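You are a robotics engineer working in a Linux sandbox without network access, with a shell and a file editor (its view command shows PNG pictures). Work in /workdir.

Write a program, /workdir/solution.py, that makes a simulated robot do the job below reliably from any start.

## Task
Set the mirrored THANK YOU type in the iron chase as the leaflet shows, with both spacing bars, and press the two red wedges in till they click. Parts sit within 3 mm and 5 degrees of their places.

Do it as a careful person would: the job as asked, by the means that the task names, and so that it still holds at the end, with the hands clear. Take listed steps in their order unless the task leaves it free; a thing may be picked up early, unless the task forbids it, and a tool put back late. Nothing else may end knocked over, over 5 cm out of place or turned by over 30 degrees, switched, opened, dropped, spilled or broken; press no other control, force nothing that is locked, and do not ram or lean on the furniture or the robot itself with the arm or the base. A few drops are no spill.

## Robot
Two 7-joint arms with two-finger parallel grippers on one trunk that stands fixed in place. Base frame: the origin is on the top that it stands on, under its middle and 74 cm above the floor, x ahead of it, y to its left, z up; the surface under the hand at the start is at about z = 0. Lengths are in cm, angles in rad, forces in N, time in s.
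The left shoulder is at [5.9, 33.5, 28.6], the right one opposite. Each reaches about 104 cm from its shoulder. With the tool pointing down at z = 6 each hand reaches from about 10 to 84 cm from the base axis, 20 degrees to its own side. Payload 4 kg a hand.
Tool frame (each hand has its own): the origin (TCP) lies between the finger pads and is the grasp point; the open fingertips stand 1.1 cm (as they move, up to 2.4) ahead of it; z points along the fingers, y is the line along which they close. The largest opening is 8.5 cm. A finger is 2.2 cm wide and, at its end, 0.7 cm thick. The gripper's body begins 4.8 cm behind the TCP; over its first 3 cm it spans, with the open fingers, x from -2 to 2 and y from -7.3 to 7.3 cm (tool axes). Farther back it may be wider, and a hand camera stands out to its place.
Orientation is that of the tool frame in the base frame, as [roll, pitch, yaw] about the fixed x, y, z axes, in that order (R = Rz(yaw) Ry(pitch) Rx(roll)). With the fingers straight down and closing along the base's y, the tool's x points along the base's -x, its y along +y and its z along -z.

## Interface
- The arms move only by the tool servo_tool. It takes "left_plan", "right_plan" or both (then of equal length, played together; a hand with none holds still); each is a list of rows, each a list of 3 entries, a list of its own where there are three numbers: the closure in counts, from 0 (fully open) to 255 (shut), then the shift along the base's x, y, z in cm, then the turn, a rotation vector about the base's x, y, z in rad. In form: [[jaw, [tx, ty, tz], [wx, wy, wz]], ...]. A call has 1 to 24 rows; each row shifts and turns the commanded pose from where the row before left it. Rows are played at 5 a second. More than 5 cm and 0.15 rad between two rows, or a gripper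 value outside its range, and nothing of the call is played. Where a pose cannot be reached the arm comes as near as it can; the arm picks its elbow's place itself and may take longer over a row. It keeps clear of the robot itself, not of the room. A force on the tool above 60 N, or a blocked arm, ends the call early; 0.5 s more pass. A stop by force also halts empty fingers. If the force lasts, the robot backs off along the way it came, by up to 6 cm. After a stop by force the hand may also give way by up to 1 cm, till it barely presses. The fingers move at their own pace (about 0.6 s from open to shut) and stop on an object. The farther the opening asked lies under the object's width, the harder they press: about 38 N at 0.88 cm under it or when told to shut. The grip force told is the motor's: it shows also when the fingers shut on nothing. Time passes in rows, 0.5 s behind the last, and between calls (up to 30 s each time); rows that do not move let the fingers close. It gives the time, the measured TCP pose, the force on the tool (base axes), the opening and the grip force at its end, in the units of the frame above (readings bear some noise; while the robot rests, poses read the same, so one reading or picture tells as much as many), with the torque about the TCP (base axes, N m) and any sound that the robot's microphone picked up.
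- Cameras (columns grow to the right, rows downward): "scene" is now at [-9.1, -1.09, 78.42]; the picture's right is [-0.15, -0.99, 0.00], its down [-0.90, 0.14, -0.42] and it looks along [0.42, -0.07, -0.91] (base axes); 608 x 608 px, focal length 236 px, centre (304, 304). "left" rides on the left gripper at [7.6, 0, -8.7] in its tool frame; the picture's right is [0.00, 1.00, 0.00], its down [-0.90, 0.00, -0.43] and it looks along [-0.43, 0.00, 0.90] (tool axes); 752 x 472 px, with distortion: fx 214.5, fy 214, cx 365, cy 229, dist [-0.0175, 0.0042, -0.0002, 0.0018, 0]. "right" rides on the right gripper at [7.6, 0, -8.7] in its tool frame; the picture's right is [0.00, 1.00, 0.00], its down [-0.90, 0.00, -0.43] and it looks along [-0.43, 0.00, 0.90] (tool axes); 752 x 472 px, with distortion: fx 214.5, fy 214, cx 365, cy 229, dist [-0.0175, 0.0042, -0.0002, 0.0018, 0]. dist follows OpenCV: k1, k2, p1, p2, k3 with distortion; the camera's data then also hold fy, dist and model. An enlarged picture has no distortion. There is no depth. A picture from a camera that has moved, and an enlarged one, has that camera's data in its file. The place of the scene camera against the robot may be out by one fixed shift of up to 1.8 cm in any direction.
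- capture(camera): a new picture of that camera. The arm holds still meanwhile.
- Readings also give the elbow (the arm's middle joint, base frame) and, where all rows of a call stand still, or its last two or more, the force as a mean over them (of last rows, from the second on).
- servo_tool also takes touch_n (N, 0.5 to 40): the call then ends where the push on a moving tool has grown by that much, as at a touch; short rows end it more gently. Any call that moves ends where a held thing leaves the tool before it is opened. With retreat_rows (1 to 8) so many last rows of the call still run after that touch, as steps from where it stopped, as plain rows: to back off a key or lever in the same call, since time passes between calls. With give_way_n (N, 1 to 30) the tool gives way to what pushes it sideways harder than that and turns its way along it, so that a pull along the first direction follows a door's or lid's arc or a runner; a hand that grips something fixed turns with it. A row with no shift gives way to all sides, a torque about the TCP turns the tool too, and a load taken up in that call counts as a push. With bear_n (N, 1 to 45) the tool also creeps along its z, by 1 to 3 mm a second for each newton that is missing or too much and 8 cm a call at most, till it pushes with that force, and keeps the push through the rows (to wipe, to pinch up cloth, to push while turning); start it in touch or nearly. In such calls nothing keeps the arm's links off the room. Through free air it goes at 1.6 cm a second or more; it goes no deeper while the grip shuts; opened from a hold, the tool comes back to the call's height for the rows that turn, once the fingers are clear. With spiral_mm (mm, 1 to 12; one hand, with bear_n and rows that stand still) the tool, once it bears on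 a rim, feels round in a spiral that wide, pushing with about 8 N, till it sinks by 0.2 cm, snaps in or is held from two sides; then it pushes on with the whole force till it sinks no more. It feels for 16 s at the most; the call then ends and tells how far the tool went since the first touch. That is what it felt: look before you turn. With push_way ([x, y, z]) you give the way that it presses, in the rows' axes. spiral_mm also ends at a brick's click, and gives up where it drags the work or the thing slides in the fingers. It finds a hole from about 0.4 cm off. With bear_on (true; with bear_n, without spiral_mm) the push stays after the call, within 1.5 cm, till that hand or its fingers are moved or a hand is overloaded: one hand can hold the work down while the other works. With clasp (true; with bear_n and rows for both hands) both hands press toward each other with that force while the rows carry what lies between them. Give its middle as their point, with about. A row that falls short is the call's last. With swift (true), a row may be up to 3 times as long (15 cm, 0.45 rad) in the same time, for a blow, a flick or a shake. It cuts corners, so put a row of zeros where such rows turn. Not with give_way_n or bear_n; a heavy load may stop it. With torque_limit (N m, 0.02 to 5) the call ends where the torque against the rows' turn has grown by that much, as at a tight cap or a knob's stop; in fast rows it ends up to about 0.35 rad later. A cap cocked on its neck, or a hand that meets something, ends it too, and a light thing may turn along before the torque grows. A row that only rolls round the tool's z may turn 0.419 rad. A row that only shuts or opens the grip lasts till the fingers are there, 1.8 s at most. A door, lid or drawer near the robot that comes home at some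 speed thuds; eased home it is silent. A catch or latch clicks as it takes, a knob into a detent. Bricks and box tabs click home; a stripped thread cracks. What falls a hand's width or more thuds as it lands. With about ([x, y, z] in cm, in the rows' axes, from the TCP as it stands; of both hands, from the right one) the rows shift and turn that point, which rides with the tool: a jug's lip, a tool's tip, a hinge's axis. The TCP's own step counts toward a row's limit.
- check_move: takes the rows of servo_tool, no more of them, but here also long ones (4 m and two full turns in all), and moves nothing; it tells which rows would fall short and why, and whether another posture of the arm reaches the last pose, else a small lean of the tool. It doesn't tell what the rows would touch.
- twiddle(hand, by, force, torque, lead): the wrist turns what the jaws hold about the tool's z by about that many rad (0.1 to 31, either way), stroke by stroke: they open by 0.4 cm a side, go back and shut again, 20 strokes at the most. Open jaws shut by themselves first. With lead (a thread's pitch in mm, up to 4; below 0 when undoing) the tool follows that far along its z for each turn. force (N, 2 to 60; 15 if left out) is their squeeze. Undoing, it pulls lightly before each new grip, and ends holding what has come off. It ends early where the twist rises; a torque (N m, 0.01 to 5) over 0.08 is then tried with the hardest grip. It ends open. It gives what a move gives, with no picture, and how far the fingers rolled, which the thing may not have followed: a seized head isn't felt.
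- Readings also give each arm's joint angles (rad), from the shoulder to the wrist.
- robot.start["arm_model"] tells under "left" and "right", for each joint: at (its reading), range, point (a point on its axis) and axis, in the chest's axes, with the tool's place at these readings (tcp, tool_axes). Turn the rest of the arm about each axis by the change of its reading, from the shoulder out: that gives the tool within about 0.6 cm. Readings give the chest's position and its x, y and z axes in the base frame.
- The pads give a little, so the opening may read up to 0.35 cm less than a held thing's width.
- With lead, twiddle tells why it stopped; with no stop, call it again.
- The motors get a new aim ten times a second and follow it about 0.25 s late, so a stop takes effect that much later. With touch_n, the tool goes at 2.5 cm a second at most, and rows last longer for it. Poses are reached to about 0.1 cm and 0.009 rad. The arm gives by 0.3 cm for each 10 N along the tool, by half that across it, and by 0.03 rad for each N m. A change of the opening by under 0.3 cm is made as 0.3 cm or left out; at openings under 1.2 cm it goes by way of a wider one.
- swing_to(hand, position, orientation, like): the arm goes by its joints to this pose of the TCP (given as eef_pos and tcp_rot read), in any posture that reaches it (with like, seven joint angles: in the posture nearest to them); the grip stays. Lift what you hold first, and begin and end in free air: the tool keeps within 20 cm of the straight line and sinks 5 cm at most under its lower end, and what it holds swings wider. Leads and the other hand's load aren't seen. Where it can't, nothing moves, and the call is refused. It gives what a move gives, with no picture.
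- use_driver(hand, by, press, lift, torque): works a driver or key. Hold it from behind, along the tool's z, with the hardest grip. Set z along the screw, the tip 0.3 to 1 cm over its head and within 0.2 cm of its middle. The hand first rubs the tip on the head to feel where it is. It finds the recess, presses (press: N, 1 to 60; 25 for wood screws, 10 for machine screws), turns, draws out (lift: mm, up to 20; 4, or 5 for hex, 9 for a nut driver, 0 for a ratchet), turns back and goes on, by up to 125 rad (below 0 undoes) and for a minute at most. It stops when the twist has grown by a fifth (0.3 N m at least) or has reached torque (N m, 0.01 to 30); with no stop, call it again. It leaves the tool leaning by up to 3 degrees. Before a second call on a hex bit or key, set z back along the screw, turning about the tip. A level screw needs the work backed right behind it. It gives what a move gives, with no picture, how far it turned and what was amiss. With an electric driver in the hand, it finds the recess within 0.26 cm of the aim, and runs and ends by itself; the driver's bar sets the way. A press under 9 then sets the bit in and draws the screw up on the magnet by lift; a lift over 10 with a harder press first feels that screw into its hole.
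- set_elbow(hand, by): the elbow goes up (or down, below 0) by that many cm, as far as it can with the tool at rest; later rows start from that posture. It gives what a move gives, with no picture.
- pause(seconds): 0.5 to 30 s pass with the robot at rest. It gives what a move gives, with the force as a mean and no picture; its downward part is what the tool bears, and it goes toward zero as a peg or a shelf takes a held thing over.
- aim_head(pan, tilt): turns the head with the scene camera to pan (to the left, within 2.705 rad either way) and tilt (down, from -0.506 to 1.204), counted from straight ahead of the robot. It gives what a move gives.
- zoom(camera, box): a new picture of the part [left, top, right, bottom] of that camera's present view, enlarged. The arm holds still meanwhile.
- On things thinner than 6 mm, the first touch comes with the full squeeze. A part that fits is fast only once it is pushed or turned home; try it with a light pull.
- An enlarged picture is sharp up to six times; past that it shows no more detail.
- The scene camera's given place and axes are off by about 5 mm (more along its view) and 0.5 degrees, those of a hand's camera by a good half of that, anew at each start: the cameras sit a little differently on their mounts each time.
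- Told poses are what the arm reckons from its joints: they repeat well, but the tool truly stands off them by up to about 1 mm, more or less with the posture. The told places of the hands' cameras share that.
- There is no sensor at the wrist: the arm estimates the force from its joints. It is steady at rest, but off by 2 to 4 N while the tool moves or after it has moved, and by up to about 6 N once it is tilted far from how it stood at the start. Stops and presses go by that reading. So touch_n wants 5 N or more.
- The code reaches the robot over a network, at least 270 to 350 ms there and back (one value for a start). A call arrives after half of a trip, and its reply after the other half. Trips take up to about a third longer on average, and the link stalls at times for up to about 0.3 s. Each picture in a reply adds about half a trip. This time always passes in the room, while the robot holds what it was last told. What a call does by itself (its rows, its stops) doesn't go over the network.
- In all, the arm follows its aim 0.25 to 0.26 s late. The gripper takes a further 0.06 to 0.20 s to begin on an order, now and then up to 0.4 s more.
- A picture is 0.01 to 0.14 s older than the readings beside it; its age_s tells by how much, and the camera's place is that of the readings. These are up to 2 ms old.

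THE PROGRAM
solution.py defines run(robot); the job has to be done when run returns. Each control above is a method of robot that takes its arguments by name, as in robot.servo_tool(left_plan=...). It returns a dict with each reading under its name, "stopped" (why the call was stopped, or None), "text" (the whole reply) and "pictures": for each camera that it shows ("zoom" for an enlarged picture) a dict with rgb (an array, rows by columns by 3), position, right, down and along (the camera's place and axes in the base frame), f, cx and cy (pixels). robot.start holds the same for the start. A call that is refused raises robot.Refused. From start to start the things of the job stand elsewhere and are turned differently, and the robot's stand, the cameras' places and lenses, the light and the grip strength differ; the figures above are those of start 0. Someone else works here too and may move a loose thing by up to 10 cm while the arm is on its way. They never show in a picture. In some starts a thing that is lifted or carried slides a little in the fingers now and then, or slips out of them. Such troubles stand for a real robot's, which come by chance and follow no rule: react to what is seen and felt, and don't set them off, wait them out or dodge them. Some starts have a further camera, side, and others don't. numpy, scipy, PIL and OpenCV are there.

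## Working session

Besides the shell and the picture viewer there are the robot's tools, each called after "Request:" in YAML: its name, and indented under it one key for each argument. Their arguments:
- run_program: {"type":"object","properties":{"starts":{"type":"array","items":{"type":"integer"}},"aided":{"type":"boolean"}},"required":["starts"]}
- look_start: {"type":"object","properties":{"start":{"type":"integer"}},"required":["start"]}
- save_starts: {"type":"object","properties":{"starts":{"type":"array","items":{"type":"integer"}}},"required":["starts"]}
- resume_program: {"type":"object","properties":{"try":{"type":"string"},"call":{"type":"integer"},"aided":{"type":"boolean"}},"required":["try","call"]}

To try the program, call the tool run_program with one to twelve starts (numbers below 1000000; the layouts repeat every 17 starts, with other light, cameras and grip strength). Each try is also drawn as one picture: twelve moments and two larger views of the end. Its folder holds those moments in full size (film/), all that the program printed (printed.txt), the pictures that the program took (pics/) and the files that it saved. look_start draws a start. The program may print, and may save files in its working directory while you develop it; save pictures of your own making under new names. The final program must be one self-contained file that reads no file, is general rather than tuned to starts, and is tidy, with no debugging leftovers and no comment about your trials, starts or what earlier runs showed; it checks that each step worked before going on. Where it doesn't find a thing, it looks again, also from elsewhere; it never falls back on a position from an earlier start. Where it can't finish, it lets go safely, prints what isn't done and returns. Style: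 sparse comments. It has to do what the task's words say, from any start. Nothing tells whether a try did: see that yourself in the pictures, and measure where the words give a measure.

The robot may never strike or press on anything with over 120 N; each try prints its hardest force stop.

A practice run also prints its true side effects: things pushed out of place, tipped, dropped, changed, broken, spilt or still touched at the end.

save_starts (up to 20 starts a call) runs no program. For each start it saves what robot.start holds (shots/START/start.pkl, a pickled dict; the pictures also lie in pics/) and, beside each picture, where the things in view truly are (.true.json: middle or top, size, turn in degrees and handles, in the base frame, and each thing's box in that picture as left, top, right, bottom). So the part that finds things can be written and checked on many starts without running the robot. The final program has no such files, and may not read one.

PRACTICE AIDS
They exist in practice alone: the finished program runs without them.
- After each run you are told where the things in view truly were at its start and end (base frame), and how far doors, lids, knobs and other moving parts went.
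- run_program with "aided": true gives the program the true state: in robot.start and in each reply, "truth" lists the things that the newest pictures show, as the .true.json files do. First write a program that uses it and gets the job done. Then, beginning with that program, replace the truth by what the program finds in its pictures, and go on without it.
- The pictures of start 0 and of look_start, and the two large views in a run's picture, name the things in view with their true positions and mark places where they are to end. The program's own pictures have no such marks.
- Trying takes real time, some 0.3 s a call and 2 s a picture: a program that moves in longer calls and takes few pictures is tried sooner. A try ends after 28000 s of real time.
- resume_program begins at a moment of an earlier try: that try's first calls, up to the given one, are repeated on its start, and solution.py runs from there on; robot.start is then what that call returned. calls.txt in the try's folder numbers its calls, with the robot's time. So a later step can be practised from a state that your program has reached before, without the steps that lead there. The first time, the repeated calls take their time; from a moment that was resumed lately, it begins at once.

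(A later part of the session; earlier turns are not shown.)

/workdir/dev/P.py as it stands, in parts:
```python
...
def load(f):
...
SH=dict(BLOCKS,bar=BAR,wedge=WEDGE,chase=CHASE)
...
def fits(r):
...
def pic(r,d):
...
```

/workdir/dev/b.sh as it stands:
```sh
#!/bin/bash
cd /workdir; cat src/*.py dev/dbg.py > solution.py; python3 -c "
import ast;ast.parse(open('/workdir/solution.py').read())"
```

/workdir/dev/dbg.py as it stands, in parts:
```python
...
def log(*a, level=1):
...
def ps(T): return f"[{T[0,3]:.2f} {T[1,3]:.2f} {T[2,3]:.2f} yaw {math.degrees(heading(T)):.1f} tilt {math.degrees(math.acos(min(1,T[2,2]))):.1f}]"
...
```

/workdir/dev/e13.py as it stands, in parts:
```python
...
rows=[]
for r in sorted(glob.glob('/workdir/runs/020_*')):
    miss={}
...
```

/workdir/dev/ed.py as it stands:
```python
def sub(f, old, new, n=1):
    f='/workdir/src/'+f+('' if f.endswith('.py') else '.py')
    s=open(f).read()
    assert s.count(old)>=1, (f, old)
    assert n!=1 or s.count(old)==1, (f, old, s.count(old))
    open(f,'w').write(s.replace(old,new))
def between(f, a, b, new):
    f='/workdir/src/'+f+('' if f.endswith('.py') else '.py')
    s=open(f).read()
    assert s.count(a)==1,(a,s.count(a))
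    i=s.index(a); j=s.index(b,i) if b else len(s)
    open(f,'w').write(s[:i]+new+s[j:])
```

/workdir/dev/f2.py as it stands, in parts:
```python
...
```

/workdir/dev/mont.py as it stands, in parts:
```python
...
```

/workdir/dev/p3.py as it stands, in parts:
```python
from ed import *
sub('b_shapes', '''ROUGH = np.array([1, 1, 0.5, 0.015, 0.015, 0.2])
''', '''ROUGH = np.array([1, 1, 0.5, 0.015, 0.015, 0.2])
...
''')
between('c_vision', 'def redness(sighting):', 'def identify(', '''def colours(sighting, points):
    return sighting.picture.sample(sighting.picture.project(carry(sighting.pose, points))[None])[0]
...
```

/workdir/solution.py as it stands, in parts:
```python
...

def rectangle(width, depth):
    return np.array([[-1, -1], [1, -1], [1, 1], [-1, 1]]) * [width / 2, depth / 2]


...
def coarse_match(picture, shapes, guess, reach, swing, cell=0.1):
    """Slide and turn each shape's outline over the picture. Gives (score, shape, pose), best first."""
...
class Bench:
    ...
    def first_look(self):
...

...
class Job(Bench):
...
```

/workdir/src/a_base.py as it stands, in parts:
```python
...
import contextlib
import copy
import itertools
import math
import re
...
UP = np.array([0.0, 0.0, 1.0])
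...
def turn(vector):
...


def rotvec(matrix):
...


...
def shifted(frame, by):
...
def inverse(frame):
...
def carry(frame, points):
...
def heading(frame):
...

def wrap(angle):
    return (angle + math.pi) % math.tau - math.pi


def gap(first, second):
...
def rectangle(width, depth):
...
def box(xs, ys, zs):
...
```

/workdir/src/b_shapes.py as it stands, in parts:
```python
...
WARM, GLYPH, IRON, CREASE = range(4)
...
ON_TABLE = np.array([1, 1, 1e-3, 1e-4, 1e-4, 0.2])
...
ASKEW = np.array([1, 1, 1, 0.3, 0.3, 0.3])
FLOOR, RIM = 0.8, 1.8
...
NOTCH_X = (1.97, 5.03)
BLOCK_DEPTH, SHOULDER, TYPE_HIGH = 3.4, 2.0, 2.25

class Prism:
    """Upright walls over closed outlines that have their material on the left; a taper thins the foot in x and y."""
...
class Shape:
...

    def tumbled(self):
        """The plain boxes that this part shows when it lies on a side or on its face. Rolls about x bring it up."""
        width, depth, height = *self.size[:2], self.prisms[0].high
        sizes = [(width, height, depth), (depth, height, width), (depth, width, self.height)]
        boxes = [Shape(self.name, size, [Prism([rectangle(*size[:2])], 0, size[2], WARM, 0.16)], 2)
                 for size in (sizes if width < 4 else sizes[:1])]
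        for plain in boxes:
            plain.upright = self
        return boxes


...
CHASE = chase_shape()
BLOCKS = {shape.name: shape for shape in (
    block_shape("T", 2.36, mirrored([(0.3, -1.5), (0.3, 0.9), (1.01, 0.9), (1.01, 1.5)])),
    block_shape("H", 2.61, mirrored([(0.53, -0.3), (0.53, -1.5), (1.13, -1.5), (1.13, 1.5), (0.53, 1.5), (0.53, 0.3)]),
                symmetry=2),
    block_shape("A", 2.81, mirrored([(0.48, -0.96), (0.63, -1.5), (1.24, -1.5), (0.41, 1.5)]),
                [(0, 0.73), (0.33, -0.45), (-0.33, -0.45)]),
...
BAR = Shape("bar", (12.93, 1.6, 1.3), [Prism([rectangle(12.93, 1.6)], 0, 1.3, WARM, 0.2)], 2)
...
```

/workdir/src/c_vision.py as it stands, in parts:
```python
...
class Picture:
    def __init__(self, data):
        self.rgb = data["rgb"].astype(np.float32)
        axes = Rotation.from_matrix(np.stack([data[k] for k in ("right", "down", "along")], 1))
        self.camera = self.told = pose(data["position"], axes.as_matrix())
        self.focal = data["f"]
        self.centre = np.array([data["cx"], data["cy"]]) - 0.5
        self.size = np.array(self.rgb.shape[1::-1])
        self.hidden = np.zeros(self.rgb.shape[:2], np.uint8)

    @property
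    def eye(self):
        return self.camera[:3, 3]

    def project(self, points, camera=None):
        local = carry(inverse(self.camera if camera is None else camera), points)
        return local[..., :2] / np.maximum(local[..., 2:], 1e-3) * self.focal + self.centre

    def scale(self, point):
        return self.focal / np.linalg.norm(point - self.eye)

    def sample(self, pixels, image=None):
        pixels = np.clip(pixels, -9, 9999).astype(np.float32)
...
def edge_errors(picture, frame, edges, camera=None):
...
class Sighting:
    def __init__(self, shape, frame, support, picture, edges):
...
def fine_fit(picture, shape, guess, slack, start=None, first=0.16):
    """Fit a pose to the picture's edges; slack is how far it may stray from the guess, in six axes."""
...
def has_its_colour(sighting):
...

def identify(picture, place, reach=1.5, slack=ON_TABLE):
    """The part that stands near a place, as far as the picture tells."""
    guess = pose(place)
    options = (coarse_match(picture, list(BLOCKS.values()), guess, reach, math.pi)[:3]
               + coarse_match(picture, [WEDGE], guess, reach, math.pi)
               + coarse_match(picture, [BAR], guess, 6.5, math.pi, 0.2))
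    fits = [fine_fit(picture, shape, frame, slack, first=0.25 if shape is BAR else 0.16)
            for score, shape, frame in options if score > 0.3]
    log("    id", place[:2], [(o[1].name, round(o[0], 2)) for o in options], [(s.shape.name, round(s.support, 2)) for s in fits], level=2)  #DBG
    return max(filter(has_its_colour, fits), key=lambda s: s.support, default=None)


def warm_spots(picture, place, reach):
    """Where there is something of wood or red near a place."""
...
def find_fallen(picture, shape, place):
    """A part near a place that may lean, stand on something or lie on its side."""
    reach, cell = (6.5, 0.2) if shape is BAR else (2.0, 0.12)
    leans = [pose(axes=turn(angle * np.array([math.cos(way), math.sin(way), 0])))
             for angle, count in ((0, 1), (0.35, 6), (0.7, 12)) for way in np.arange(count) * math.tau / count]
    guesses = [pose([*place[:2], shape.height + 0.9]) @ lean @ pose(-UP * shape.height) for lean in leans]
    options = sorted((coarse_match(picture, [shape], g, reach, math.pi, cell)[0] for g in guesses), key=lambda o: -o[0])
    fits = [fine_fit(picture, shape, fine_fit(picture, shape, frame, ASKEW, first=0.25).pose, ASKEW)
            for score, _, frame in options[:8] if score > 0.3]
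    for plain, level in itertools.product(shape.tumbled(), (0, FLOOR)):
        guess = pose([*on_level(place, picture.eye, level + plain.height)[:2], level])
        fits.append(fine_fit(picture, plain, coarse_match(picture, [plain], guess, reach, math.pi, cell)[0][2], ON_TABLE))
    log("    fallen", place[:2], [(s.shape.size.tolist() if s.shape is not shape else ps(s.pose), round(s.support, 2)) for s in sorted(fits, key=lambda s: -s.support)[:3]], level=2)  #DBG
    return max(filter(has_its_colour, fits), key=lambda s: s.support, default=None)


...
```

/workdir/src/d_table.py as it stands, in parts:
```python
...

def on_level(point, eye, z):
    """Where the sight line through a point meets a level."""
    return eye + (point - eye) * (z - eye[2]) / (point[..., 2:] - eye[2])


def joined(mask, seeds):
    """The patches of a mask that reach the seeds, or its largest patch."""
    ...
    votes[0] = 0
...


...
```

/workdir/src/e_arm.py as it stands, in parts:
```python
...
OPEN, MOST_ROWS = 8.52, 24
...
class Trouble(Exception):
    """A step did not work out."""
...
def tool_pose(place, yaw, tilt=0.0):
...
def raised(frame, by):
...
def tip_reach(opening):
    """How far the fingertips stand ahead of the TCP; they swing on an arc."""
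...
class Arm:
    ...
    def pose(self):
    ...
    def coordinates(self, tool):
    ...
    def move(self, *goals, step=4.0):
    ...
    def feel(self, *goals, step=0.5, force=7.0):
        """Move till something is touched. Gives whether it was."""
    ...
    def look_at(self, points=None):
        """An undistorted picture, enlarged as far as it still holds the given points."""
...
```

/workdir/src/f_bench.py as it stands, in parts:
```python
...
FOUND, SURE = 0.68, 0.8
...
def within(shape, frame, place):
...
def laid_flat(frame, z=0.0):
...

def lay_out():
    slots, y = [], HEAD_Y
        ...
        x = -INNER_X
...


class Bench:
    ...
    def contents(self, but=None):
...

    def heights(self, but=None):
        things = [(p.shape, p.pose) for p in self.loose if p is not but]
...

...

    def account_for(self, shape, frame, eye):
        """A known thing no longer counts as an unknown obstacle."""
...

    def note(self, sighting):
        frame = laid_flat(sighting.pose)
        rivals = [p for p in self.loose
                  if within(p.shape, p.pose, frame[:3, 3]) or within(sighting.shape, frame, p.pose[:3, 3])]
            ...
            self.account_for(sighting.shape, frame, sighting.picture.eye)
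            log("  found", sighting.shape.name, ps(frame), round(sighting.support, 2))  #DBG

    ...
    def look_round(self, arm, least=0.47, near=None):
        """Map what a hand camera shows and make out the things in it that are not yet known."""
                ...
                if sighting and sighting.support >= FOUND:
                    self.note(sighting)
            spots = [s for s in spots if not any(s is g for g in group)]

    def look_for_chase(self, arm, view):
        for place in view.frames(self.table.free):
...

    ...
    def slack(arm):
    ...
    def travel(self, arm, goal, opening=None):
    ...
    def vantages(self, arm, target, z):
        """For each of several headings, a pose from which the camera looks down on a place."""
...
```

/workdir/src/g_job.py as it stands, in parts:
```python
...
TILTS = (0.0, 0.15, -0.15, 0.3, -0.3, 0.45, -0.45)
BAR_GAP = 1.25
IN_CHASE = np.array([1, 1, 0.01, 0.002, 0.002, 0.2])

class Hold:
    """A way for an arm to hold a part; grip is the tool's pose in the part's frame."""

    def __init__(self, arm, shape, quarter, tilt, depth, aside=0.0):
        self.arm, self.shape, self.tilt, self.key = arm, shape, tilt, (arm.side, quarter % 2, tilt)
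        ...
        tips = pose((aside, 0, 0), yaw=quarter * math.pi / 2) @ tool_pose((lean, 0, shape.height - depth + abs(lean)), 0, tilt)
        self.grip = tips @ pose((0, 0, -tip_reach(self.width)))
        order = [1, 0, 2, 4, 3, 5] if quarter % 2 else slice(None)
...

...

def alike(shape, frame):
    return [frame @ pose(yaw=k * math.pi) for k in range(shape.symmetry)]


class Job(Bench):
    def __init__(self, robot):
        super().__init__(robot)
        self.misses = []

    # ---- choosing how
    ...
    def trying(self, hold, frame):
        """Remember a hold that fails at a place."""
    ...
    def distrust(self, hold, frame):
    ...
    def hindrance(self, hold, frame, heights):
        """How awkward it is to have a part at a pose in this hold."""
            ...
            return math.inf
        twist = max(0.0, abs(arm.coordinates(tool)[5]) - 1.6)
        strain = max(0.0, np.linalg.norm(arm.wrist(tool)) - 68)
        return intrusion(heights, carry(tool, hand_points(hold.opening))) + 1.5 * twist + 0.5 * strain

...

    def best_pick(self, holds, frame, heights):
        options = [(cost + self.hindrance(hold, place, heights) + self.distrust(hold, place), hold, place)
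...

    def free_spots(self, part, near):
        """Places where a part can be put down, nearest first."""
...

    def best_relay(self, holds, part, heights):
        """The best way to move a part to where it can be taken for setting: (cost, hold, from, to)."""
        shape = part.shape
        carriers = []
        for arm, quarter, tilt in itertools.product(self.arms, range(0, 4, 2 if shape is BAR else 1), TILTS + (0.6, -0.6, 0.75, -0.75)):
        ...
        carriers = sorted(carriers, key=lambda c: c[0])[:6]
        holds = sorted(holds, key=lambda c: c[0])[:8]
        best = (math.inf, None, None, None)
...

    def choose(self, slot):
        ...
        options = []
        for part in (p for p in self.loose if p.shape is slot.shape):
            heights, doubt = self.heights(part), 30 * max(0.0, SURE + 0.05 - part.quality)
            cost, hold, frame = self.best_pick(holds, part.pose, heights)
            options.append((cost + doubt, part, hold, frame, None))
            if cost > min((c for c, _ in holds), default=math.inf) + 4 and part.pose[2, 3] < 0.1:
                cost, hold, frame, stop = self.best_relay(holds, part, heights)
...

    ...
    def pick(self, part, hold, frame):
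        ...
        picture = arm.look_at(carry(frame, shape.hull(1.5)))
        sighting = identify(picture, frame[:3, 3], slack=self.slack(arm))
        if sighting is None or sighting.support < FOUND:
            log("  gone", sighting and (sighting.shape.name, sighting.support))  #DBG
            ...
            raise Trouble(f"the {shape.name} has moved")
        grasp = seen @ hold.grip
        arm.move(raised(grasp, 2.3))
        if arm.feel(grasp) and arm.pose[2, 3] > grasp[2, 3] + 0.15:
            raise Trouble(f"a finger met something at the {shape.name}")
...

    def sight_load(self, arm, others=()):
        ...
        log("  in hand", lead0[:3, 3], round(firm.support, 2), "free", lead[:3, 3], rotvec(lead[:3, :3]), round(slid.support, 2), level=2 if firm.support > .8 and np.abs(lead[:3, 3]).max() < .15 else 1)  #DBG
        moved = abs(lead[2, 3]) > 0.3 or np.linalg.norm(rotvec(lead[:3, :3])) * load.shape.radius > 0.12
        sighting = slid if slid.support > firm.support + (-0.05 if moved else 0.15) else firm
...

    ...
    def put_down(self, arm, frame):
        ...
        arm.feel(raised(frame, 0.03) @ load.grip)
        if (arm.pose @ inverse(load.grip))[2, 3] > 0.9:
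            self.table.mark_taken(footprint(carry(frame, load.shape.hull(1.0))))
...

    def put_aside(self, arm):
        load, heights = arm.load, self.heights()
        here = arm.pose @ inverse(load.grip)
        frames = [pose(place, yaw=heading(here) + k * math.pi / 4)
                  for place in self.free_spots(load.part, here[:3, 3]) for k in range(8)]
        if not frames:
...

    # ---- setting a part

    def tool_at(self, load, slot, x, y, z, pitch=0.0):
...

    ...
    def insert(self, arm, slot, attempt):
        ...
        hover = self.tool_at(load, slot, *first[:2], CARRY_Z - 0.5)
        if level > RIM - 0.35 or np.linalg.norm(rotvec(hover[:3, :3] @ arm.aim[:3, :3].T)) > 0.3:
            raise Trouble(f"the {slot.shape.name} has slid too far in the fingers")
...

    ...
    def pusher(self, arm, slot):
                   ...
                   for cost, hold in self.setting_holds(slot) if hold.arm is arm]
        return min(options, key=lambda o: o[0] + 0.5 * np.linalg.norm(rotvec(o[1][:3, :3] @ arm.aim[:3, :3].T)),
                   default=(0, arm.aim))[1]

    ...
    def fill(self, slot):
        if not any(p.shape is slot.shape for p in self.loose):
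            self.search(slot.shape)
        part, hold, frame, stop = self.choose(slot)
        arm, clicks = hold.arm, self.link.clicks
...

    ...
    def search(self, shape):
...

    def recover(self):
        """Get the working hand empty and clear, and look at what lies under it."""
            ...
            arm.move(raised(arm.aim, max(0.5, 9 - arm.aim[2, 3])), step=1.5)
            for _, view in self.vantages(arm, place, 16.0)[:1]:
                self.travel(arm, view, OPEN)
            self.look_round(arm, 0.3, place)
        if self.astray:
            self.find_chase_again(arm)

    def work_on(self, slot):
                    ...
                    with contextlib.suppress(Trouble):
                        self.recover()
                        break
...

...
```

View /workdir/t.png

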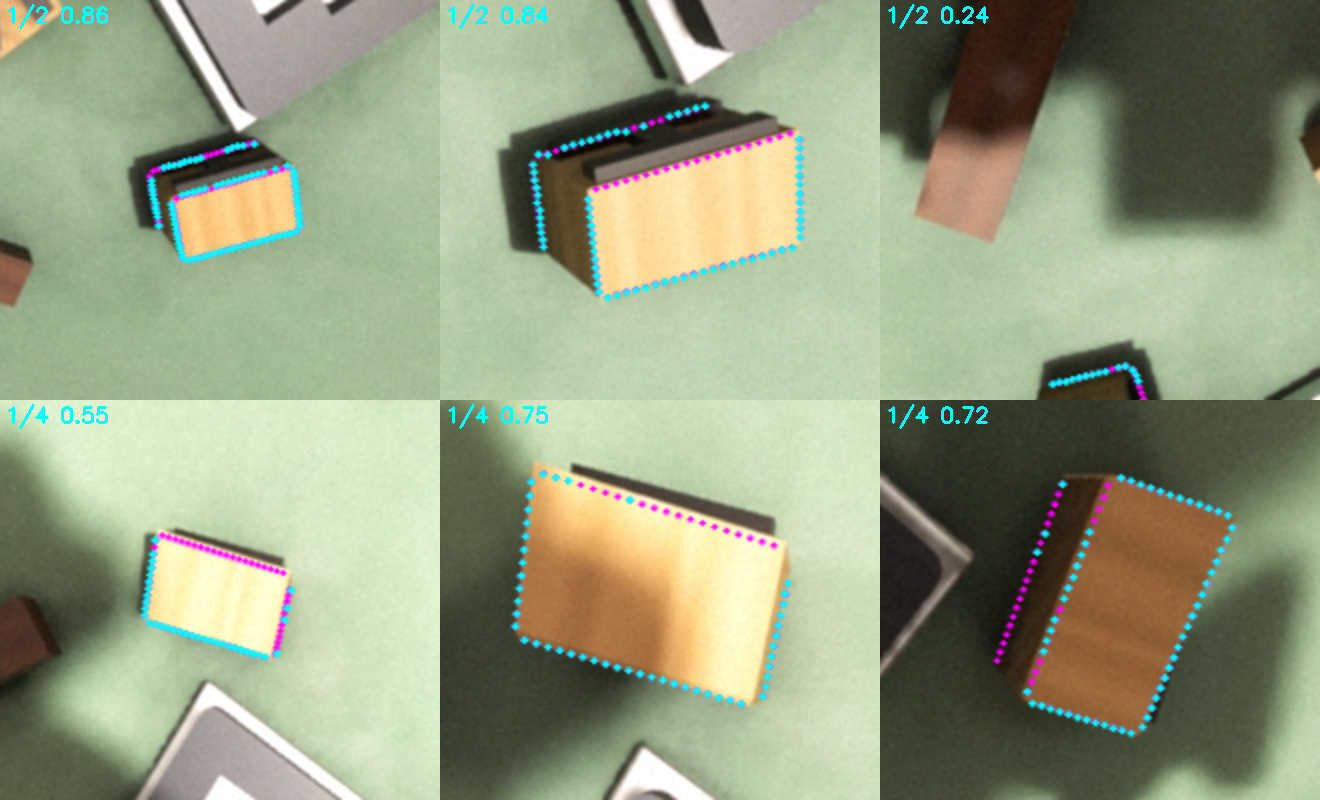

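```bash
cd /workdir/dev; python3 - <<'E'
import json,glob
f=glob.glob('/workdir/shots/0/**/*scene*.true.json',recursive=True)[0]
j=json.load(open(f)); j=j if isinstance(j,list) else j.get('things',j)
print(str(j)[:900])
E
cat > f4.py <<'E'
from P import *
import P; P.LEVEL=0
def case(s, i, k=0):
    r = f'/workdir/runs/019_start{s}'
    e = pickle.load(open(r + '/drops.pkl', 'rb'))[i]
    return e, (pic(r, e['views'][k]) if k < len(e['views']) else None)
for t in (2.0,2.05,2.1,2.15,2.2):
  out=[]
  for s,i,T,b in ((1,2,pose((22.67,7.43,0),yaw=math.radians(68.2)),1),(1,4,pose((39.94,-13.43,0),yaw=math.radians(19.2)),1)):
    for k in range(3):
      e,p=case(s,i,k); w=SH[e['name']].size[0]
      sh=Shape('x',(3.4,t,w),[Prism([rectangle(3.4,t)],0,w,WARM,.16)],2)
      out.append(round(fine_fit(p,sh,T,ON_TABLE).support,2))
  print(t,out)
for h in (2.2,2.25,2.3,2.35,2.4,2.45):
  out=[]
  for k in range(3):
      e,p=case(8,0,k); sh=Shape('x',(3.4,2.46,h),[Prism([rectangle(3.4,2.46)],0,h,WARM,.16)],2)
      f=fine_fit(p,sh,pose((30.62,49.52,0),yaw=math.radians(-39.5)),ON_TABLE); out.append((round(f.support,2),f.pose[:2,3]))
  print(h,out)
E
python3 f4.py
```

```text
[{'name': 'iron chase', 'centre': [33.9, -4.0, 0.9], 'size': [16.8, 16.2, 1.8], 'yaw': 180.0, 'tilt': 0, 'foot_top_z': [0.0, 1.8], 'box': [272, 267, 321, 312]}, {'name': 'letter t block', 'centre': [13.8, -3.9, 1.2], 'size': [2.4, 3.4, 2.3], 'yaw': 67.0, 'tilt': 0, 'foot_top_z': [0.0, 2.3], 'box': [299, 334, 308, 347]}, {'name': 'letter h block', 'centre': [23.3, 11.8, 1.2], 'size': [2.6, 3.4, 2.3], 'yaw': -14.0, 'tilt': 0, 'foot_top_z': [0.0, 2.3], 'box': [249, 315, 261, 325]}, {'name': 'letter a block', 'centre': [16.3, -20.6, 1.2], 'size': [2.8, 3.4, 2.3], 'yaw': -99.0, 'tilt': 0, 'foot_top_z': [0.0, 2.3], 'box':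 [345, 321, 355, 332]}, {'name': 'letter n block', 'centre': [33.0, 16.2, 1.2], 'size': [2.7, 3.4, 2.3], 'yaw': -32.0, 'tilt': 0, 'foot_top_z': [0.0, 2.3], 'box': [235, 291, 248, 303]}, {'name': 'letter k block', 'centre': [21.4, 24.6, 1.2], 'size': [2.5, 3.4, 2.3], 'yaw': -14
2.0 [0.86, 0.84, 0.24, 0.55, 0.75, 0.72]
2.05 [0.84, 0.92, 0.24, 0.55, 0.69, 0.82]
2.1 [0.75, 0.67, 0.26, 0.62, 0.77, 0.94]
2.15 [0.63, 0.63, 0.25, 0.61, 0.73, 0.69]
2.2 [0.7, 0.66, 0.25, 0.61, 0.76, 0.78]
2.2 [(0.98, array([30.64, 49.53])), (0.97, array([30.59, 49.52])), (0.88, array([30.67, 49.52]))]
2.25 [(0.99, array([30.63, 49.52])), (0.96, array([30.59, 49.53])), (0.77, array([30.66, 49.51]))]
2.3 [(0.88, array([30.61, 49.51])), (0.94, array([30.59, 49.53])), (0.57, array([30.67, 49.52]))]
2.35 [(0.72, array([30.6 , 49.49])), (0.91, array([30.58, 49.53])), (0.55, array([30.67, 49.52]))]
2.4 [(0.67, array([30.59, 49.48])), (0.81, array([30.58, 49.54])), (0.54, array([30.67, 49.52]))]
2.45 [(0.6, array([30.58, 49.46])), (0.63, array([30.57, 49.55])), (0.49, array([30.67, 49.52]))]
```

```bash
cd /workdir/dev; cat > f5.py <<'E'
from P import *
import P; P.LEVEL=0
D=[]
for r in sorted(glob.glob('/workdir/runs/020_*'))[:12]:
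    F=[d for d in fits(r) if d['kind']=='identify' and d['name'] in BLOCKS and d['tool'][2,3]<10 and d['support']>.7][1:9]
    D+=[(d,pic(r,d)) for d in F]
print(len(D))
for sh_,th in ((2.0,2.25),(2.0,2.3),(2.05,2.25),(2.05,2.3),(2.1,2.3),(2.1,2.35)):
    S=[];E=[]
    for d,p in D:
        o=BLOCKS[d['name']]; s=copy.copy(o); s.prisms=[copy.copy(x) for x in o.prisms]
        s.prisms[0].high=sh_; s.prisms[1].low,s.prisms[1].high=sh_,th
        f=fine_fit(p,s,d['pose'],ON_TABLE,first=.1); S.append(f.support); E.append(np.median(np.abs(edge_errors(p,f.pose,f.edges))))
    print(sh_,th,np.mean(S).round(3),np.percentile(S,10).round(3),np.mean(E).round(3))
E
python3 f5.py
```

```text
96
2.0 2.25 0.923 0.811 0.554
2.0 2.3 0.771 0.67 0.758
2.05 2.25 0.942 0.855 0.538
2.05 2.3 0.944 0.876 0.478
2.1 2.3 0.877 0.788 0.538
2.1 2.35 0.844 0.758 0.464
```

```bash
cd /workdir/dev; cat > p4.py <<'E'
from ed import *
sub('a_base', "import copy\n", "import copy\nimport functools\n")
sub('a_base', '''def wrap(angle):''', '''def slant(frame):
    return math.acos(min(1.0, abs(frame[2, 2])))


def twist(first, second):
    return float(np.linalg.norm(rotvec(first[:3, :3] @ second[:3, :3].T)))


def wrap(angle):''')
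sub('b_shapes', "3.4, 2.0, 2.25", "3.4, 2.05, 2.3")
sub('b_shapes', "    def tumbled(self):", "    @functools.cached_property\n    def tumbled(self):")
sub('c_vision', "shape.tumbled()", "shape.tumbled")
sub('c_vision', '''    return max(filter(has_its_colour, fits), key=lambda s: s.support, default=None)


def find_chase(''', '''    fits = [s for s in fits if has_its_colour(s) and carry(s.pose, s.shape.corners)[:, 2].min() > -0.5]
    return max(fits, key=lambda s: s.support - 0.2 * slant(s.pose), default=None)


def find_chase(''')
sub('f_bench', '''def lay_out():''', '''def settled(frame):
    """A measured pose, laid flat on the table or the chase if it is nearly so."""
    level = min((0, FLOOR, RIM), key=lambda z: abs(z - frame[2, 3]))
    return laid_flat(frame, level) if slant(frame) < 0.08 and abs(level - frame[2, 3]) < 0.4 else frame


def alike(shape, frame):
    return [frame @ pose(yaw=k * math.pi) for k in range(shape.symmetry)]


def lay_out():''')
sub('g_job', '''def alike(shape, frame):
    return [frame @ pose(yaw=k * math.pi) for k in range(shape.symmetry)]


''', '')
between('f_bench', "    def heights(self, but=None):", "    def account_for(", '''    def things(self, but=None):
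        things = [(p.shape, p.pose) for p in self.loose if p is not but]
        return things if self.chase is None else things + [(CHASE, self.chase)] + self.contents()

    def heights(self, but=None):
        return self.table.heights([carry(frame, shape.corners) for shape, frame in self.things(but)])

    def lacking(self, least):
        wanted = [s.shape for s in self.slots if not s.done]
        return [shape for shape in set(wanted)
                if sum(p.shape.upright is shape and p.quality >= least for p in self.loose) < wanted.count(shape)]

''')
sub('f_bench', '''    def note(self, sighting):
        frame = laid_flat(sighting.pose)
''', '''    def note(self, sighting, frame):
''')
sub('f_bench', "                    self.note(sighting)\n", "                    self.note(sighting, laid_flat(sighting.pose))\n")
sub('f_bench', '''log("  found", sighting.shape.name, ps(frame), round(sighting.support, 2))''', '''log("  found", sighting.shape.name, ps(frame), round(sighting.support, 2), "" if sighting.shape is sighting.shape.upright else f"TUMBLED {sighting.shape.size}")''')
sub('f_bench', '''    def look_for_chase(self, arm, view):''', '''    def look_for_fallen(self, arm, shape, place):
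        picture = arm.look_at(place + box((-12, 12), (-12, 12), (0, 3)))
        spots = [spot for spot in warm_spots(picture, place, 12)
                 if not any(within(p.shape, p.pose, spot) for p in self.loose if p.quality > SURE + 0.05)]
        sightings = [s for s in (find_fallen(picture, shape, spot) for spot in spots) if s and s.support > FOUND + 0.05
                     and all(np.linalg.norm((s.pose - frame)[:3, 3]) > 1.2 for _, frame in self.contents())]
        if sightings:
            best = max(sightings, key=lambda s: s.support)
            self.note(best, settled(best.pose))

    def look_near(self, arm, shape, place):
        """Look round a place from up to three sides, till no part of that shape is missing."""
        for _, view in self.vantages(arm, place, 16.0)[:3] or [(0, arm.aim)]:
            self.travel(arm, view, OPEN)
            self.look_round(arm, 0.3, place)
            if shape in self.lacking(SURE + 0.05):
                self.look_for_fallen(arm, shape, place)
            if shape not in self.lacking(FOUND):
                return

    def look_for_chase(self, arm, view):''')

between('g_job', "    def __init__(self, arm, shape, quarter, tilt, depth, aside=0.0):", "        self.grip = tips @", '''    def __init__(self, arm, shape, quarter, tilt, depth, aside=0.0, play=1.3):
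        self.arm, self.shape, self.tilt, self.key = arm, shape, tilt, (arm.side, quarter % 2, tilt)
        self.width = shape.size[1 - quarter % 2]
        self.opening = self.width + play + 0.5 * (not arm.calibrated)
        lean = 1.1 * math.sin(tilt)
        tips = (pose(aside * np.eye(3)[quarter % 2], yaw=quarter * math.pi / 2)
                @ tool_pose((lean, 0, shape.height - depth + abs(lean)), 0, tilt))
''')
sub('g_job', '''    @property
    def opening(self):
        return self.width + (1.3 if self.arm.calibrated else 1.8)

''', '''    def clash(self, frame, things):
        """How deep the open fingers would reach into other things."""
        half = self.opening / 2
        tips = carry(frame @ self.grip, box(np.linspace(-1.1, 1.1, 7), (-half - 0.8, -half, half, half + 0.8),
                                            (tip_reach(self.opening),)))
        depths = [(shape.size * [0.5, 0.5, 1] + 0.15 - np.abs(carry(inverse(place), tips))).min(1).max()
                  for shape, place in things if gap(place, frame) < shape.radius + 5]
        return max(depths + [0.0])

''')
sub('g_job', "        self.misses = []\n", "        self.misses, self.rolled = [], np.eye(4)\n")
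between('g_job', "    def best_pick(self", "    def free_spots(", '''    def carrying_holds(self, part, heights):
        """The holds in which a part can be lifted from where it is, with their costs."""
        shape, things, found = part.shape, self.things(part), []
        grips = [(min(1.5, shape.height - 0.35), 0.0, 1.3)] + [(0.9, aside, 0.7) for aside in (0.0, 0.7, -0.7)]
        quarters = range(0, 4, 2 if shape.upright is BAR else 1)
        for arm, quarter, tilt, grip in itertools.product(self.arms, quarters, TILTS + (0.6, -0.6, 0.75, -0.75), grips):
            hold = Hold(arm, shape, quarter, tilt, *grip)
            cost = self.hindrance(hold, part.pose, heights) + 4 * abs(tilt) + 3 * (grip is not grips[0])
            if cost < math.inf:
                found.append((cost + CLASH * hold.clash(part.pose, things) + self.distrust(hold, part.pose), hold))
        return sorted(found, key=lambda option: option[0])

    def best_pick(self, holds, frame, heights, things=()):
        options = [(cost + self.hindrance(hold, place, heights) + CLASH * hold.clash(place, things)
                    + self.distrust(hold, place), hold, place)
                   for cost, hold in holds for place in alike(hold.shape, frame)]
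        return min(options, key=lambda option: option[0], default=(math.inf, None, None))

''')
between('g_job', "        shape = part.shape\n        carriers = []", "        holds = sorted(holds", '''        carriers = self.carrying_holds(part, heights)[:8]
''')
sub('g_job', "BAR_GAP = 1.25\n", "BAR_GAP, CLASH = 1.25, 30\n")
sub('g_job', '''        for part in (p for p in self.loose if p.shape is slot.shape):
''', '''        parts = [p for p in self.loose if p.shape is slot.shape]
        for part in [p for p in parts if p.pose[2, 3] > 0.1] or parts:  # one that lies on the chase goes first
''')
sub('g_job', "self.best_pick(holds, part.pose, heights)", "self.best_pick(holds, part.pose, heights, self.things(part))")
sub('g_job', " + 4 and part.pose[2, 3] < 0.1:", " + 4:")
between('g_job', "        sighting = identify(picture, frame[:3, 3], slack=self.slack(arm))\n", "        grasp = seen @ hold.grip", '''        stands = shape is shape.upright and slant(frame) < 0.01
        sighting = (identify(picture, frame[:3, 3], slack=self.slack(arm)) if stands
                    else find_fallen(picture, shape.upright, carry(frame, UP * shape.height)))
        if sighting is None or sighting.support < FOUND:
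            log("  gone", sighting and (sighting.shape.name, sighting.support))  #DBG
            self.loose.remove(part)
            raise Trouble(f"the {shape.name} is not where it was")
        seen = laid_flat(sighting.pose, frame[2, 3]) if stands else settled(sighting.pose)
        seen = min(alike(sighting.shape, seen), key=lambda f: twist(f, frame))
        part.shape, part.pose, part.quality = sighting.shape, seen, sighting.support
        log("  close", part.shape.name, ps(seen), round(sighting.support, 2), level=2)  #DBG
        if part.shape is not shape or gap(seen, frame) > 1.5 or twist(seen, frame) > 0.2:
            raise Trouble(f"the {shape.name} has moved")
''')
sub('g_job', '''        arm.move(raised(grasp, 2.3))
        if arm.feel(grasp) and''', '''        arm.move(shifted(grasp, 2.3 * seen[:3, 2]))
        if arm.feel(grasp) and''')
sub('g_job', "        if (arm.pose @ inverse(load.grip))[2, 3] > 0.9:", "        if (arm.pose @ inverse(load.grip))[2, 3] > frame[2, 3] + 0.9:")
sub('g_job', '''    def put_aside(self, arm):
''', '''    def put_aside(self, arm, stance=np.eye(4)):
''')
sub('g_job', "yaw=heading(here) + k * math.pi / 4)\n", "yaw=heading(here) + k * math.pi / 4) @ stance\n")
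sub('g_job', '''    # ---- setting a part
''', '''    def roll_over(self, part):
        """Put a tumbled part down tipped past its edge, so that it comes to rest on its next side."""
        part.pose = min(alike(part.shape, part.pose), key=lambda f: twist(f, self.rolled))
        stance = pose(axes=turn([math.atan2(*part.shape.size[1:]) + 0.3, 0, 0]))
        stance = raised(stance, -carry(stance, part.shape.corners)[:, 2].min())
        options = [(cost + 40 * slant(stance @ hold.grip) ** 3, hold)
                   for cost, hold in self.carrying_holds(part, self.heights(part))]
        if not options:
            raise Trouble(f"the {part.shape.name} is out of reach")
        hold = min(options, key=lambda option: option[0])[1]
        log("ROLL", part.shape.name, part.shape.size, hold.key, ps(part.pose), round(min(o[0] for o in options), 1))  #DBG
        with self.trying(hold, part.pose):
            self.pick(part, hold, part.pose)
        self.put_aside(hold.arm, stance)
        self.loose.remove(part)
        self.rolled = laid_flat(part.pose)
        self.look_near(hold.arm, part.shape.upright, self.rolled[:3, 3])

    # ---- setting a part
''')
sub('g_job', '''        if not any(p.shape is slot.shape for p in self.loose):
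            self.search(slot.shape)
''', '''        for part in self.loose:
            if part.shape in slot.shape.tumbled:
                return self.roll_over(part)
        if not any(p.shape is slot.shape for p in self.loose):
            self.search(slot.shape)
''')
sub('g_job', "np.linalg.norm(rotvec(hover[:3, :3] @ arm.aim[:3, :3].T)) > 0.3", "twist(hover, arm.aim) > 0.3")
sub('g_job', "0.5 * np.linalg.norm(rotvec(o[1][:3, :3] @ arm.aim[:3, :3].T)),\n                   default=", "0.5 * twist(o[1], arm.aim), default=")
sub('g_job', "np.linalg.norm(rotvec(lead[:3, :3])) * load.shape.radius > 0.12", "twist(guess, slid.pose) * load.shape.radius > 0.12")
sub('g_job', '''        twist = max(0.0, abs(arm.coordinates(tool)[5]) - 1.6)
''', '''        winding = max(0.0, abs(arm.coordinates(tool)[5]) - 1.6)
''')
sub('g_job', "+ 1.5 * twist + 0.5 * strain", "+ 1.5 * winding + 0.5 * strain")
sub('g_job', "    def recover(self):", "    def recover(self, shape):")
sub('g_job', '''            for _, view in self.vantages(arm, place, 16.0)[:1]:
                self.travel(arm, view, OPEN)
            self.look_round(arm, 0.3, place)
''', '''            self.look_near(arm, shape, place)
''')
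sub('g_job', "self.recover()", "self.recover(slot.shape)")
E
python3 p4.py; ./b.sh; python3 f2.py | cut -c1-110 | awk 'NR%3==0 || /13 6|8 5|1 4/'
```

```text
1 2 2 H [2.61 2.05 3.4 ] [36.49 8.19 0.80 yaw 1.1 tilt 0.0] z [-0.  0.  1.] [0.63] 0.9
1 4 0 A [2.81 2.05 3.4 ] [40.37 -13.31 0.00 yaw 19.3 tilt 0.0] z [-0.  0.  1.] [0.64, 0.46, 0.33] 2.8
1 4 1 A [3.4  2.05 2.81] [39.94 -13.44 -0.00 yaw 19.1 tilt 0.0] z [-0. -0.  1.] [0.69, 0.43] 1.8
1 4 2 A [3.4  2.05 2.81] [39.93 -13.42 0.00 yaw 19.4 tilt 0.0] z [ 0. -0.  1.] [0.82, 0.49, 0.34, 0.28] 4.4
8 0 0 K [3.4  2.46 2.3 ] [30.61 49.51 -0.00 yaw -39.6 tilt 0.0] z [-0. -0.  1.] [0.88] 1.0
8 0 2 K [2.46 3.4  2.3 ] [34.83 54.51 0.60 yaw -127.2 tilt 2.2] z [ 0.   -0.04  1.  ] [0.57, 0.61] 2.0
1 6 2 wedge [3.  2.4 2.2] [37.16 -9.22 1.51 yaw -33.7 tilt 45.3] z [0.52 0.48 0.7 ] [0.91, 0.46] 3.0
15 6 2 O [2.63 3.4  2.3 ] [36.66 3.69 1.54 yaw 78.4 tilt 7.1] z [ 0.12 -0.01  0.99] [0.42, 0.36, 0.82] 2.1
13 6 0 bar [12.93  1.6   1.3 ] [26.12 3.75 0.53 yaw 13.1 tilt 20.3] z [ 0.04 -0.34  0.94] [0.94, 0.9] 4.6
13 6 1 bar [12.93  1.6   1.3 ] [25.97 2.92 1.73 yaw 13.8 tilt 0.2] z [-0.  0.  1.] [0.97, 0.63] 3.2
13 6 2 bar [12.93  1.6   1.3 ] [25.78 2.89 1.65 yaw 13.7 tilt 1.0] z [-0.02 -0.    1.  ] [0.92, 0.92, 0.93] 5.
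3 3 2 N [2.69 3.4  2.3 ] [39.67 54.95 1.31 yaw -52.6 tilt 40.4] z [0.62 0.18 0.76] [0.3, 0.84] 1.8
3 4 2 star [2.5 3.4 2.3] [22.08 59.16 0.48 yaw 0.1 tilt 21.1] z [-0.36 -0.01  0.93] [0.99] 0.9
13 7 2 T [2.36 3.4  2.3 ] [29.18 8.27 1.38 yaw -113.4 tilt 24.8] z [ 0.39 -0.16  0.91] [0.94, 0.69] 1.8
15 3 2 A [2.81 3.4  2.3 ] [19.25 -8.52 0.38 yaw -166.2 tilt 18.4] z [-0.31 -0.08  0.95] [0.78, 0.94, 0.16] 3.5
8 5 0 bar [12.93  1.3   1.6 ] [39.87 43.25 0.00 yaw 86.8 tilt 0.0] z [-0. -0.  1.] [1.0, 1.0, 1.0, 0.23] 10.7
8 5 1 bar [12.93  1.3   1.6 ] [39.88 43.26 0.00 yaw 86.9 tilt 0.0] z [0. 0. 1.] [0.12, 0.1, 0.94, 1.0, 0.56] 9
8 5 2 bar [12.93  1.6   1.3 ] [39.99 43.25 0.26 yaw 86.9 tilt 6.1] z [-0.11  0.01  0.99] [0.37, 0.4, 0.74] 6.1
3 6 0 O [2.63 3.4  2.3 ] [32.38 53.04 0.53 yaw 47.4 tilt 0.7] z [-0.    0.01  1.  ] [0.86, 0.52, 0.34] 2.0
3 6 2 O [2.63 3.4  2.3 ] [32.51 53.01 0.74 yaw 47.5 tilt 0.5] z [-0.01 -0.    1.  ] [0.99, 0.33] 1.3
```

```bash
cd /workdir/dev; cat > p5.py <<'E'
from ed import *
between('c_vision', "    leans = [pose(axes=turn(angle", "    log(\"    fallen\"", '''    leans = [pose(axes=turn(angle * np.array([math.cos(way), math.sin(way), 0])))
             for angle, count in ((0, 1), (0.35, 6), (0.7, 12)) for way in np.arange(count) * math.tau / count]
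    guesses = [pose([*place[:2], shape.height + 0.9]) @ lean @ pose(-UP * shape.height) for lean in leans]
    options = sorted((coarse_match(picture, [shape], g, reach, math.pi, cell)[0] for g in guesses), key=lambda o: -o[0])
    fits = [fine_fit(picture, shape, fine_fit(picture, shape, frame, ASKEW, first=0.25).pose, ASKEW)
            for score, _, frame in options[:8] if score > 0.3]
    for body, level in itertools.product([shape] + shape.tumbled, (0, FLOOR, RIM)):
        guess = pose([*on_level(place, picture.eye, level + body.height)[:2], level])
        fits.append(fine_fit(picture, body, coarse_match(picture, [body], guess, reach, math.pi, cell)[0][2], ON_TABLE))
''')
s=open('/workdir/src/d_table.py').read()
a=s.index('def on_level('); b=s.index('def joined(')
fn=s[a:b]; open('/workdir/src/d_table.py','w').write(s[:a]+s[b:])
sub('a_base', "def rectangle(", fn+"def rectangle(")
E
python3 p5.py; python3 f2.py | cut -c1-90 | awk '/13 6|8 5|1 4|1 6|15 6|3 6 /'
cat > drop2.py <<'E'

_insert = Job.insert
_rng = [None]
def insert(self, arm, slot, attempt):
    if _rng[0] is None:
        _rng[0] = np.random.default_rng(int(abs(self.link.robot.start["left_eef_pos"][0]) * 100) + SEED)
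    rng = _rng[0]
    if getattr(slot, "hit", False) or rng.uniform() > SHARE:
        slot.hit = True
        return _insert(self, arm, slot, attempt)
    slot.hit = True
    load, mode = arm.load, rng.choice(MODES)
    here, heights = arm.pose @ inverse(load.grip), self.heights()
    frames = []
    for _ in range(60):
        yaw = heading(here) + rng.uniform(-1.2, 1.2)
        if mode == "rim":
            side, along = rng.integers(4), rng.uniform(-7, 7)
            p = carry(self.chase @ pose(yaw=side * math.pi / 2), (along, 8.2 + rng.uniform(0.1, 1.0), 0))
            f = pose(p + UP * 3.3, yaw=yaw)
        elif mode == "in":
            f = pose(carry(self.chase, (rng.uniform(-6, 6), rng.uniform(-6, 6), 3.4)), yaw=yaw)
        elif mode == "by":
            side, along = rng.integers(4), rng.uniform(-6, 6)
            edge = self.chase @ pose(yaw=side * math.pi / 2)
            f = pose(carry(edge, (along, 12, 0)), yaw=yaw)
            f = shifted(f, edge[:3, 1] * ((8.1, 8.4)[side % 2] + 0.1 - carry(inverse(edge) @ f, load.shape.corners)[:, 1].min()) + UP * 2.2)
        else:
            spots = self.free_spots(load.part, here[:3, 3])
            axis = load.grip[:3, 1] if load.shape is not BAR else np.array([1.0, 0, 0])
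            f = pose(spots[rng.integers(min(5, len(spots)))], yaw=yaw) @ pose(axes=turn(axis * rng.choice([-1, 1]) * (1.0 if load.shape is not BAR else 0.9)))
            f = raised(f, 0.6 - carry(f, load.shape.corners)[:, 2].min())
        near = min([gap(p.pose, f) - p.shape.radius for p in self.loose] + [99])
        if self.hindrance(load, f, self.table.heights([]) if mode != "side" else heights) < 1.5 and (near > load.shape.radius + 0.5):
            frames.append(f)
    if not frames:
        return _insert(self, arm, slot, attempt)
    f = frames[0]
    log("TROUBLE forced", mode, slot.shape.name, ps(f))
    self.travel(arm, raised(f, 3.0) @ load.grip)
    arm.feel(f @ load.grip)
    arm.grip(load.width + 2.0)
    arm.load = None
    raise Trouble("let fall")
Job.insert = insert
def do(self):
    self.first_look()
    for slot in self.slots[FIRST:LAST]:
        try:
            self.work_on(slot)
        except Trouble as t:
            log("TROUBLE GAVE UP", slot.shape.name, t)
            self.loose = [p for p in self.loose if p.shape is p.shape.upright]
Job.do = do
Job.search = lambda self, shape: (_ for _ in ()).throw(Lost(shape.name))
class Lost(Exception): pass
_work = Job.work_on
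def work_on(self, slot):
    try: _work(self, slot)
    except Lost as l: raise Trouble("lost " + str(l))
Job.work_on = work_on
E
cd ..; (cat src/*.py dev/dbg.py dev/drop2.py; echo 'SEED, SHARE, MODES, FIRST, LAST = 0, 1.0, ["rim", "rim", "in", "by", "side", "side"], 0, 7') > solution.py
```

```text
1 4 0 A [3.4  2.05 2.81] [39.88 -13.50 1.80 yaw 19.1 tilt 0.0] z [-0. -0.  1.] [0.73, 0.46
1 4 1 A [3.4  2.05 2.81] [39.94 -13.44 -0.00 yaw 19.1 tilt 0.0] z [-0. -0.  1.] [0.69, 0.4
1 4 2 A [3.4  2.05 2.81] [39.93 -13.42 0.00 yaw 19.4 tilt 0.0] z [ 0. -0.  1.] [0.82, 0.14
8 0 0 K [3.4  2.46 2.3 ] [30.61 49.51 -0.00 yaw -39.6 tilt 0.0] z [-0. -0.  1.] [0.88] 1.2
1 6 0 wedge [3.  2.4 2.2] [38.18 -8.46 2.00 yaw -25.8 tilt 1.6] z [-0.02  0.02  1.  ] [0.9
1 6 1 wedge [3.  2.4 2.2] [38.06 -8.44 1.80 yaw -25.9 tilt 0.0] z [-0. -0.  1.] [0.85] 1.8
1 6 2 wedge [3.  2.4 2.2] [38.02 -8.43 1.80 yaw -25.7 tilt 0.0] z [0. 0. 1.] [0.87, 0.46] 
15 6 0 O [2.63 3.4  2.3 ] [36.98 3.68 1.75 yaw 77.7 tilt 0.4] z [-0.   -0.01  1.  ] [0.3, 
15 6 1 O [2.63 3.4  2.3 ] [36.98 3.63 1.80 yaw 77.7 tilt 0.0] z [-0. -0.  1.] [0.34, 0.96]
15 6 2 O [2.63 3.4  2.3 ] [36.97 3.60 1.80 yaw 77.7 tilt 0.0] z [-0. -0.  1.] [0.42, 0.38,
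13 6 0 bar [12.93  1.6   1.3 ] [25.94 2.89 1.80 yaw 13.7 tilt 0.0] z [-0. -0.  1.] [0.89, 
13 6 1 bar [12.93  1.6   1.3 ] [25.97 2.92 1.73 yaw 13.8 tilt 0.2] z [-0.  0.  1.] [0.97, 
13 6 2 bar [12.93  1.6   1.3 ] [25.78 2.89 1.65 yaw 13.7 tilt 1.0] z [-0.02 -0.    1.  ] [
3 4 2 star [2.5 3.4 2.3] [22.08 59.16 0.48 yaw 0.1 tilt 21.1] z [-0.36 -0.01  0.93] [0.99]
8 5 0 bar [12.93  1.3   1.6 ] [39.87 43.25 0.00 yaw 86.8 tilt 0.0] z [-0. -0.  1.] [1.0, 1
8 5 1 bar [12.93  1.3   1.6 ] [39.88 43.26 0.00 yaw 86.9 tilt 0.0] z [0. 0. 1.] [0.45, 0.5
8 5 2 bar [12.93  1.6   1.3 ] [39.99 43.25 0.26 yaw 86.9 tilt 6.1] z [-0.11  0.01  0.99] [
3 6 0 O [2.63 3.4  2.3 ] [32.38 53.04 0.53 yaw 47.4 tilt 0.7] z [-0.    0.01  1.  ] [0.86,
3 6 1 O [2.63 3.4  2.3 ] [32.43 53.04 0.75 yaw 47.8 tilt 0.2] z [0. 0. 1.] [0.14, 0.89, 0.
3 6 2 O [2.63 3.4  2.3 ] [32.51 53.01 0.74 yaw 47.5 tilt 0.5] z [-0.01 -0.    1.  ] [0.99,
```

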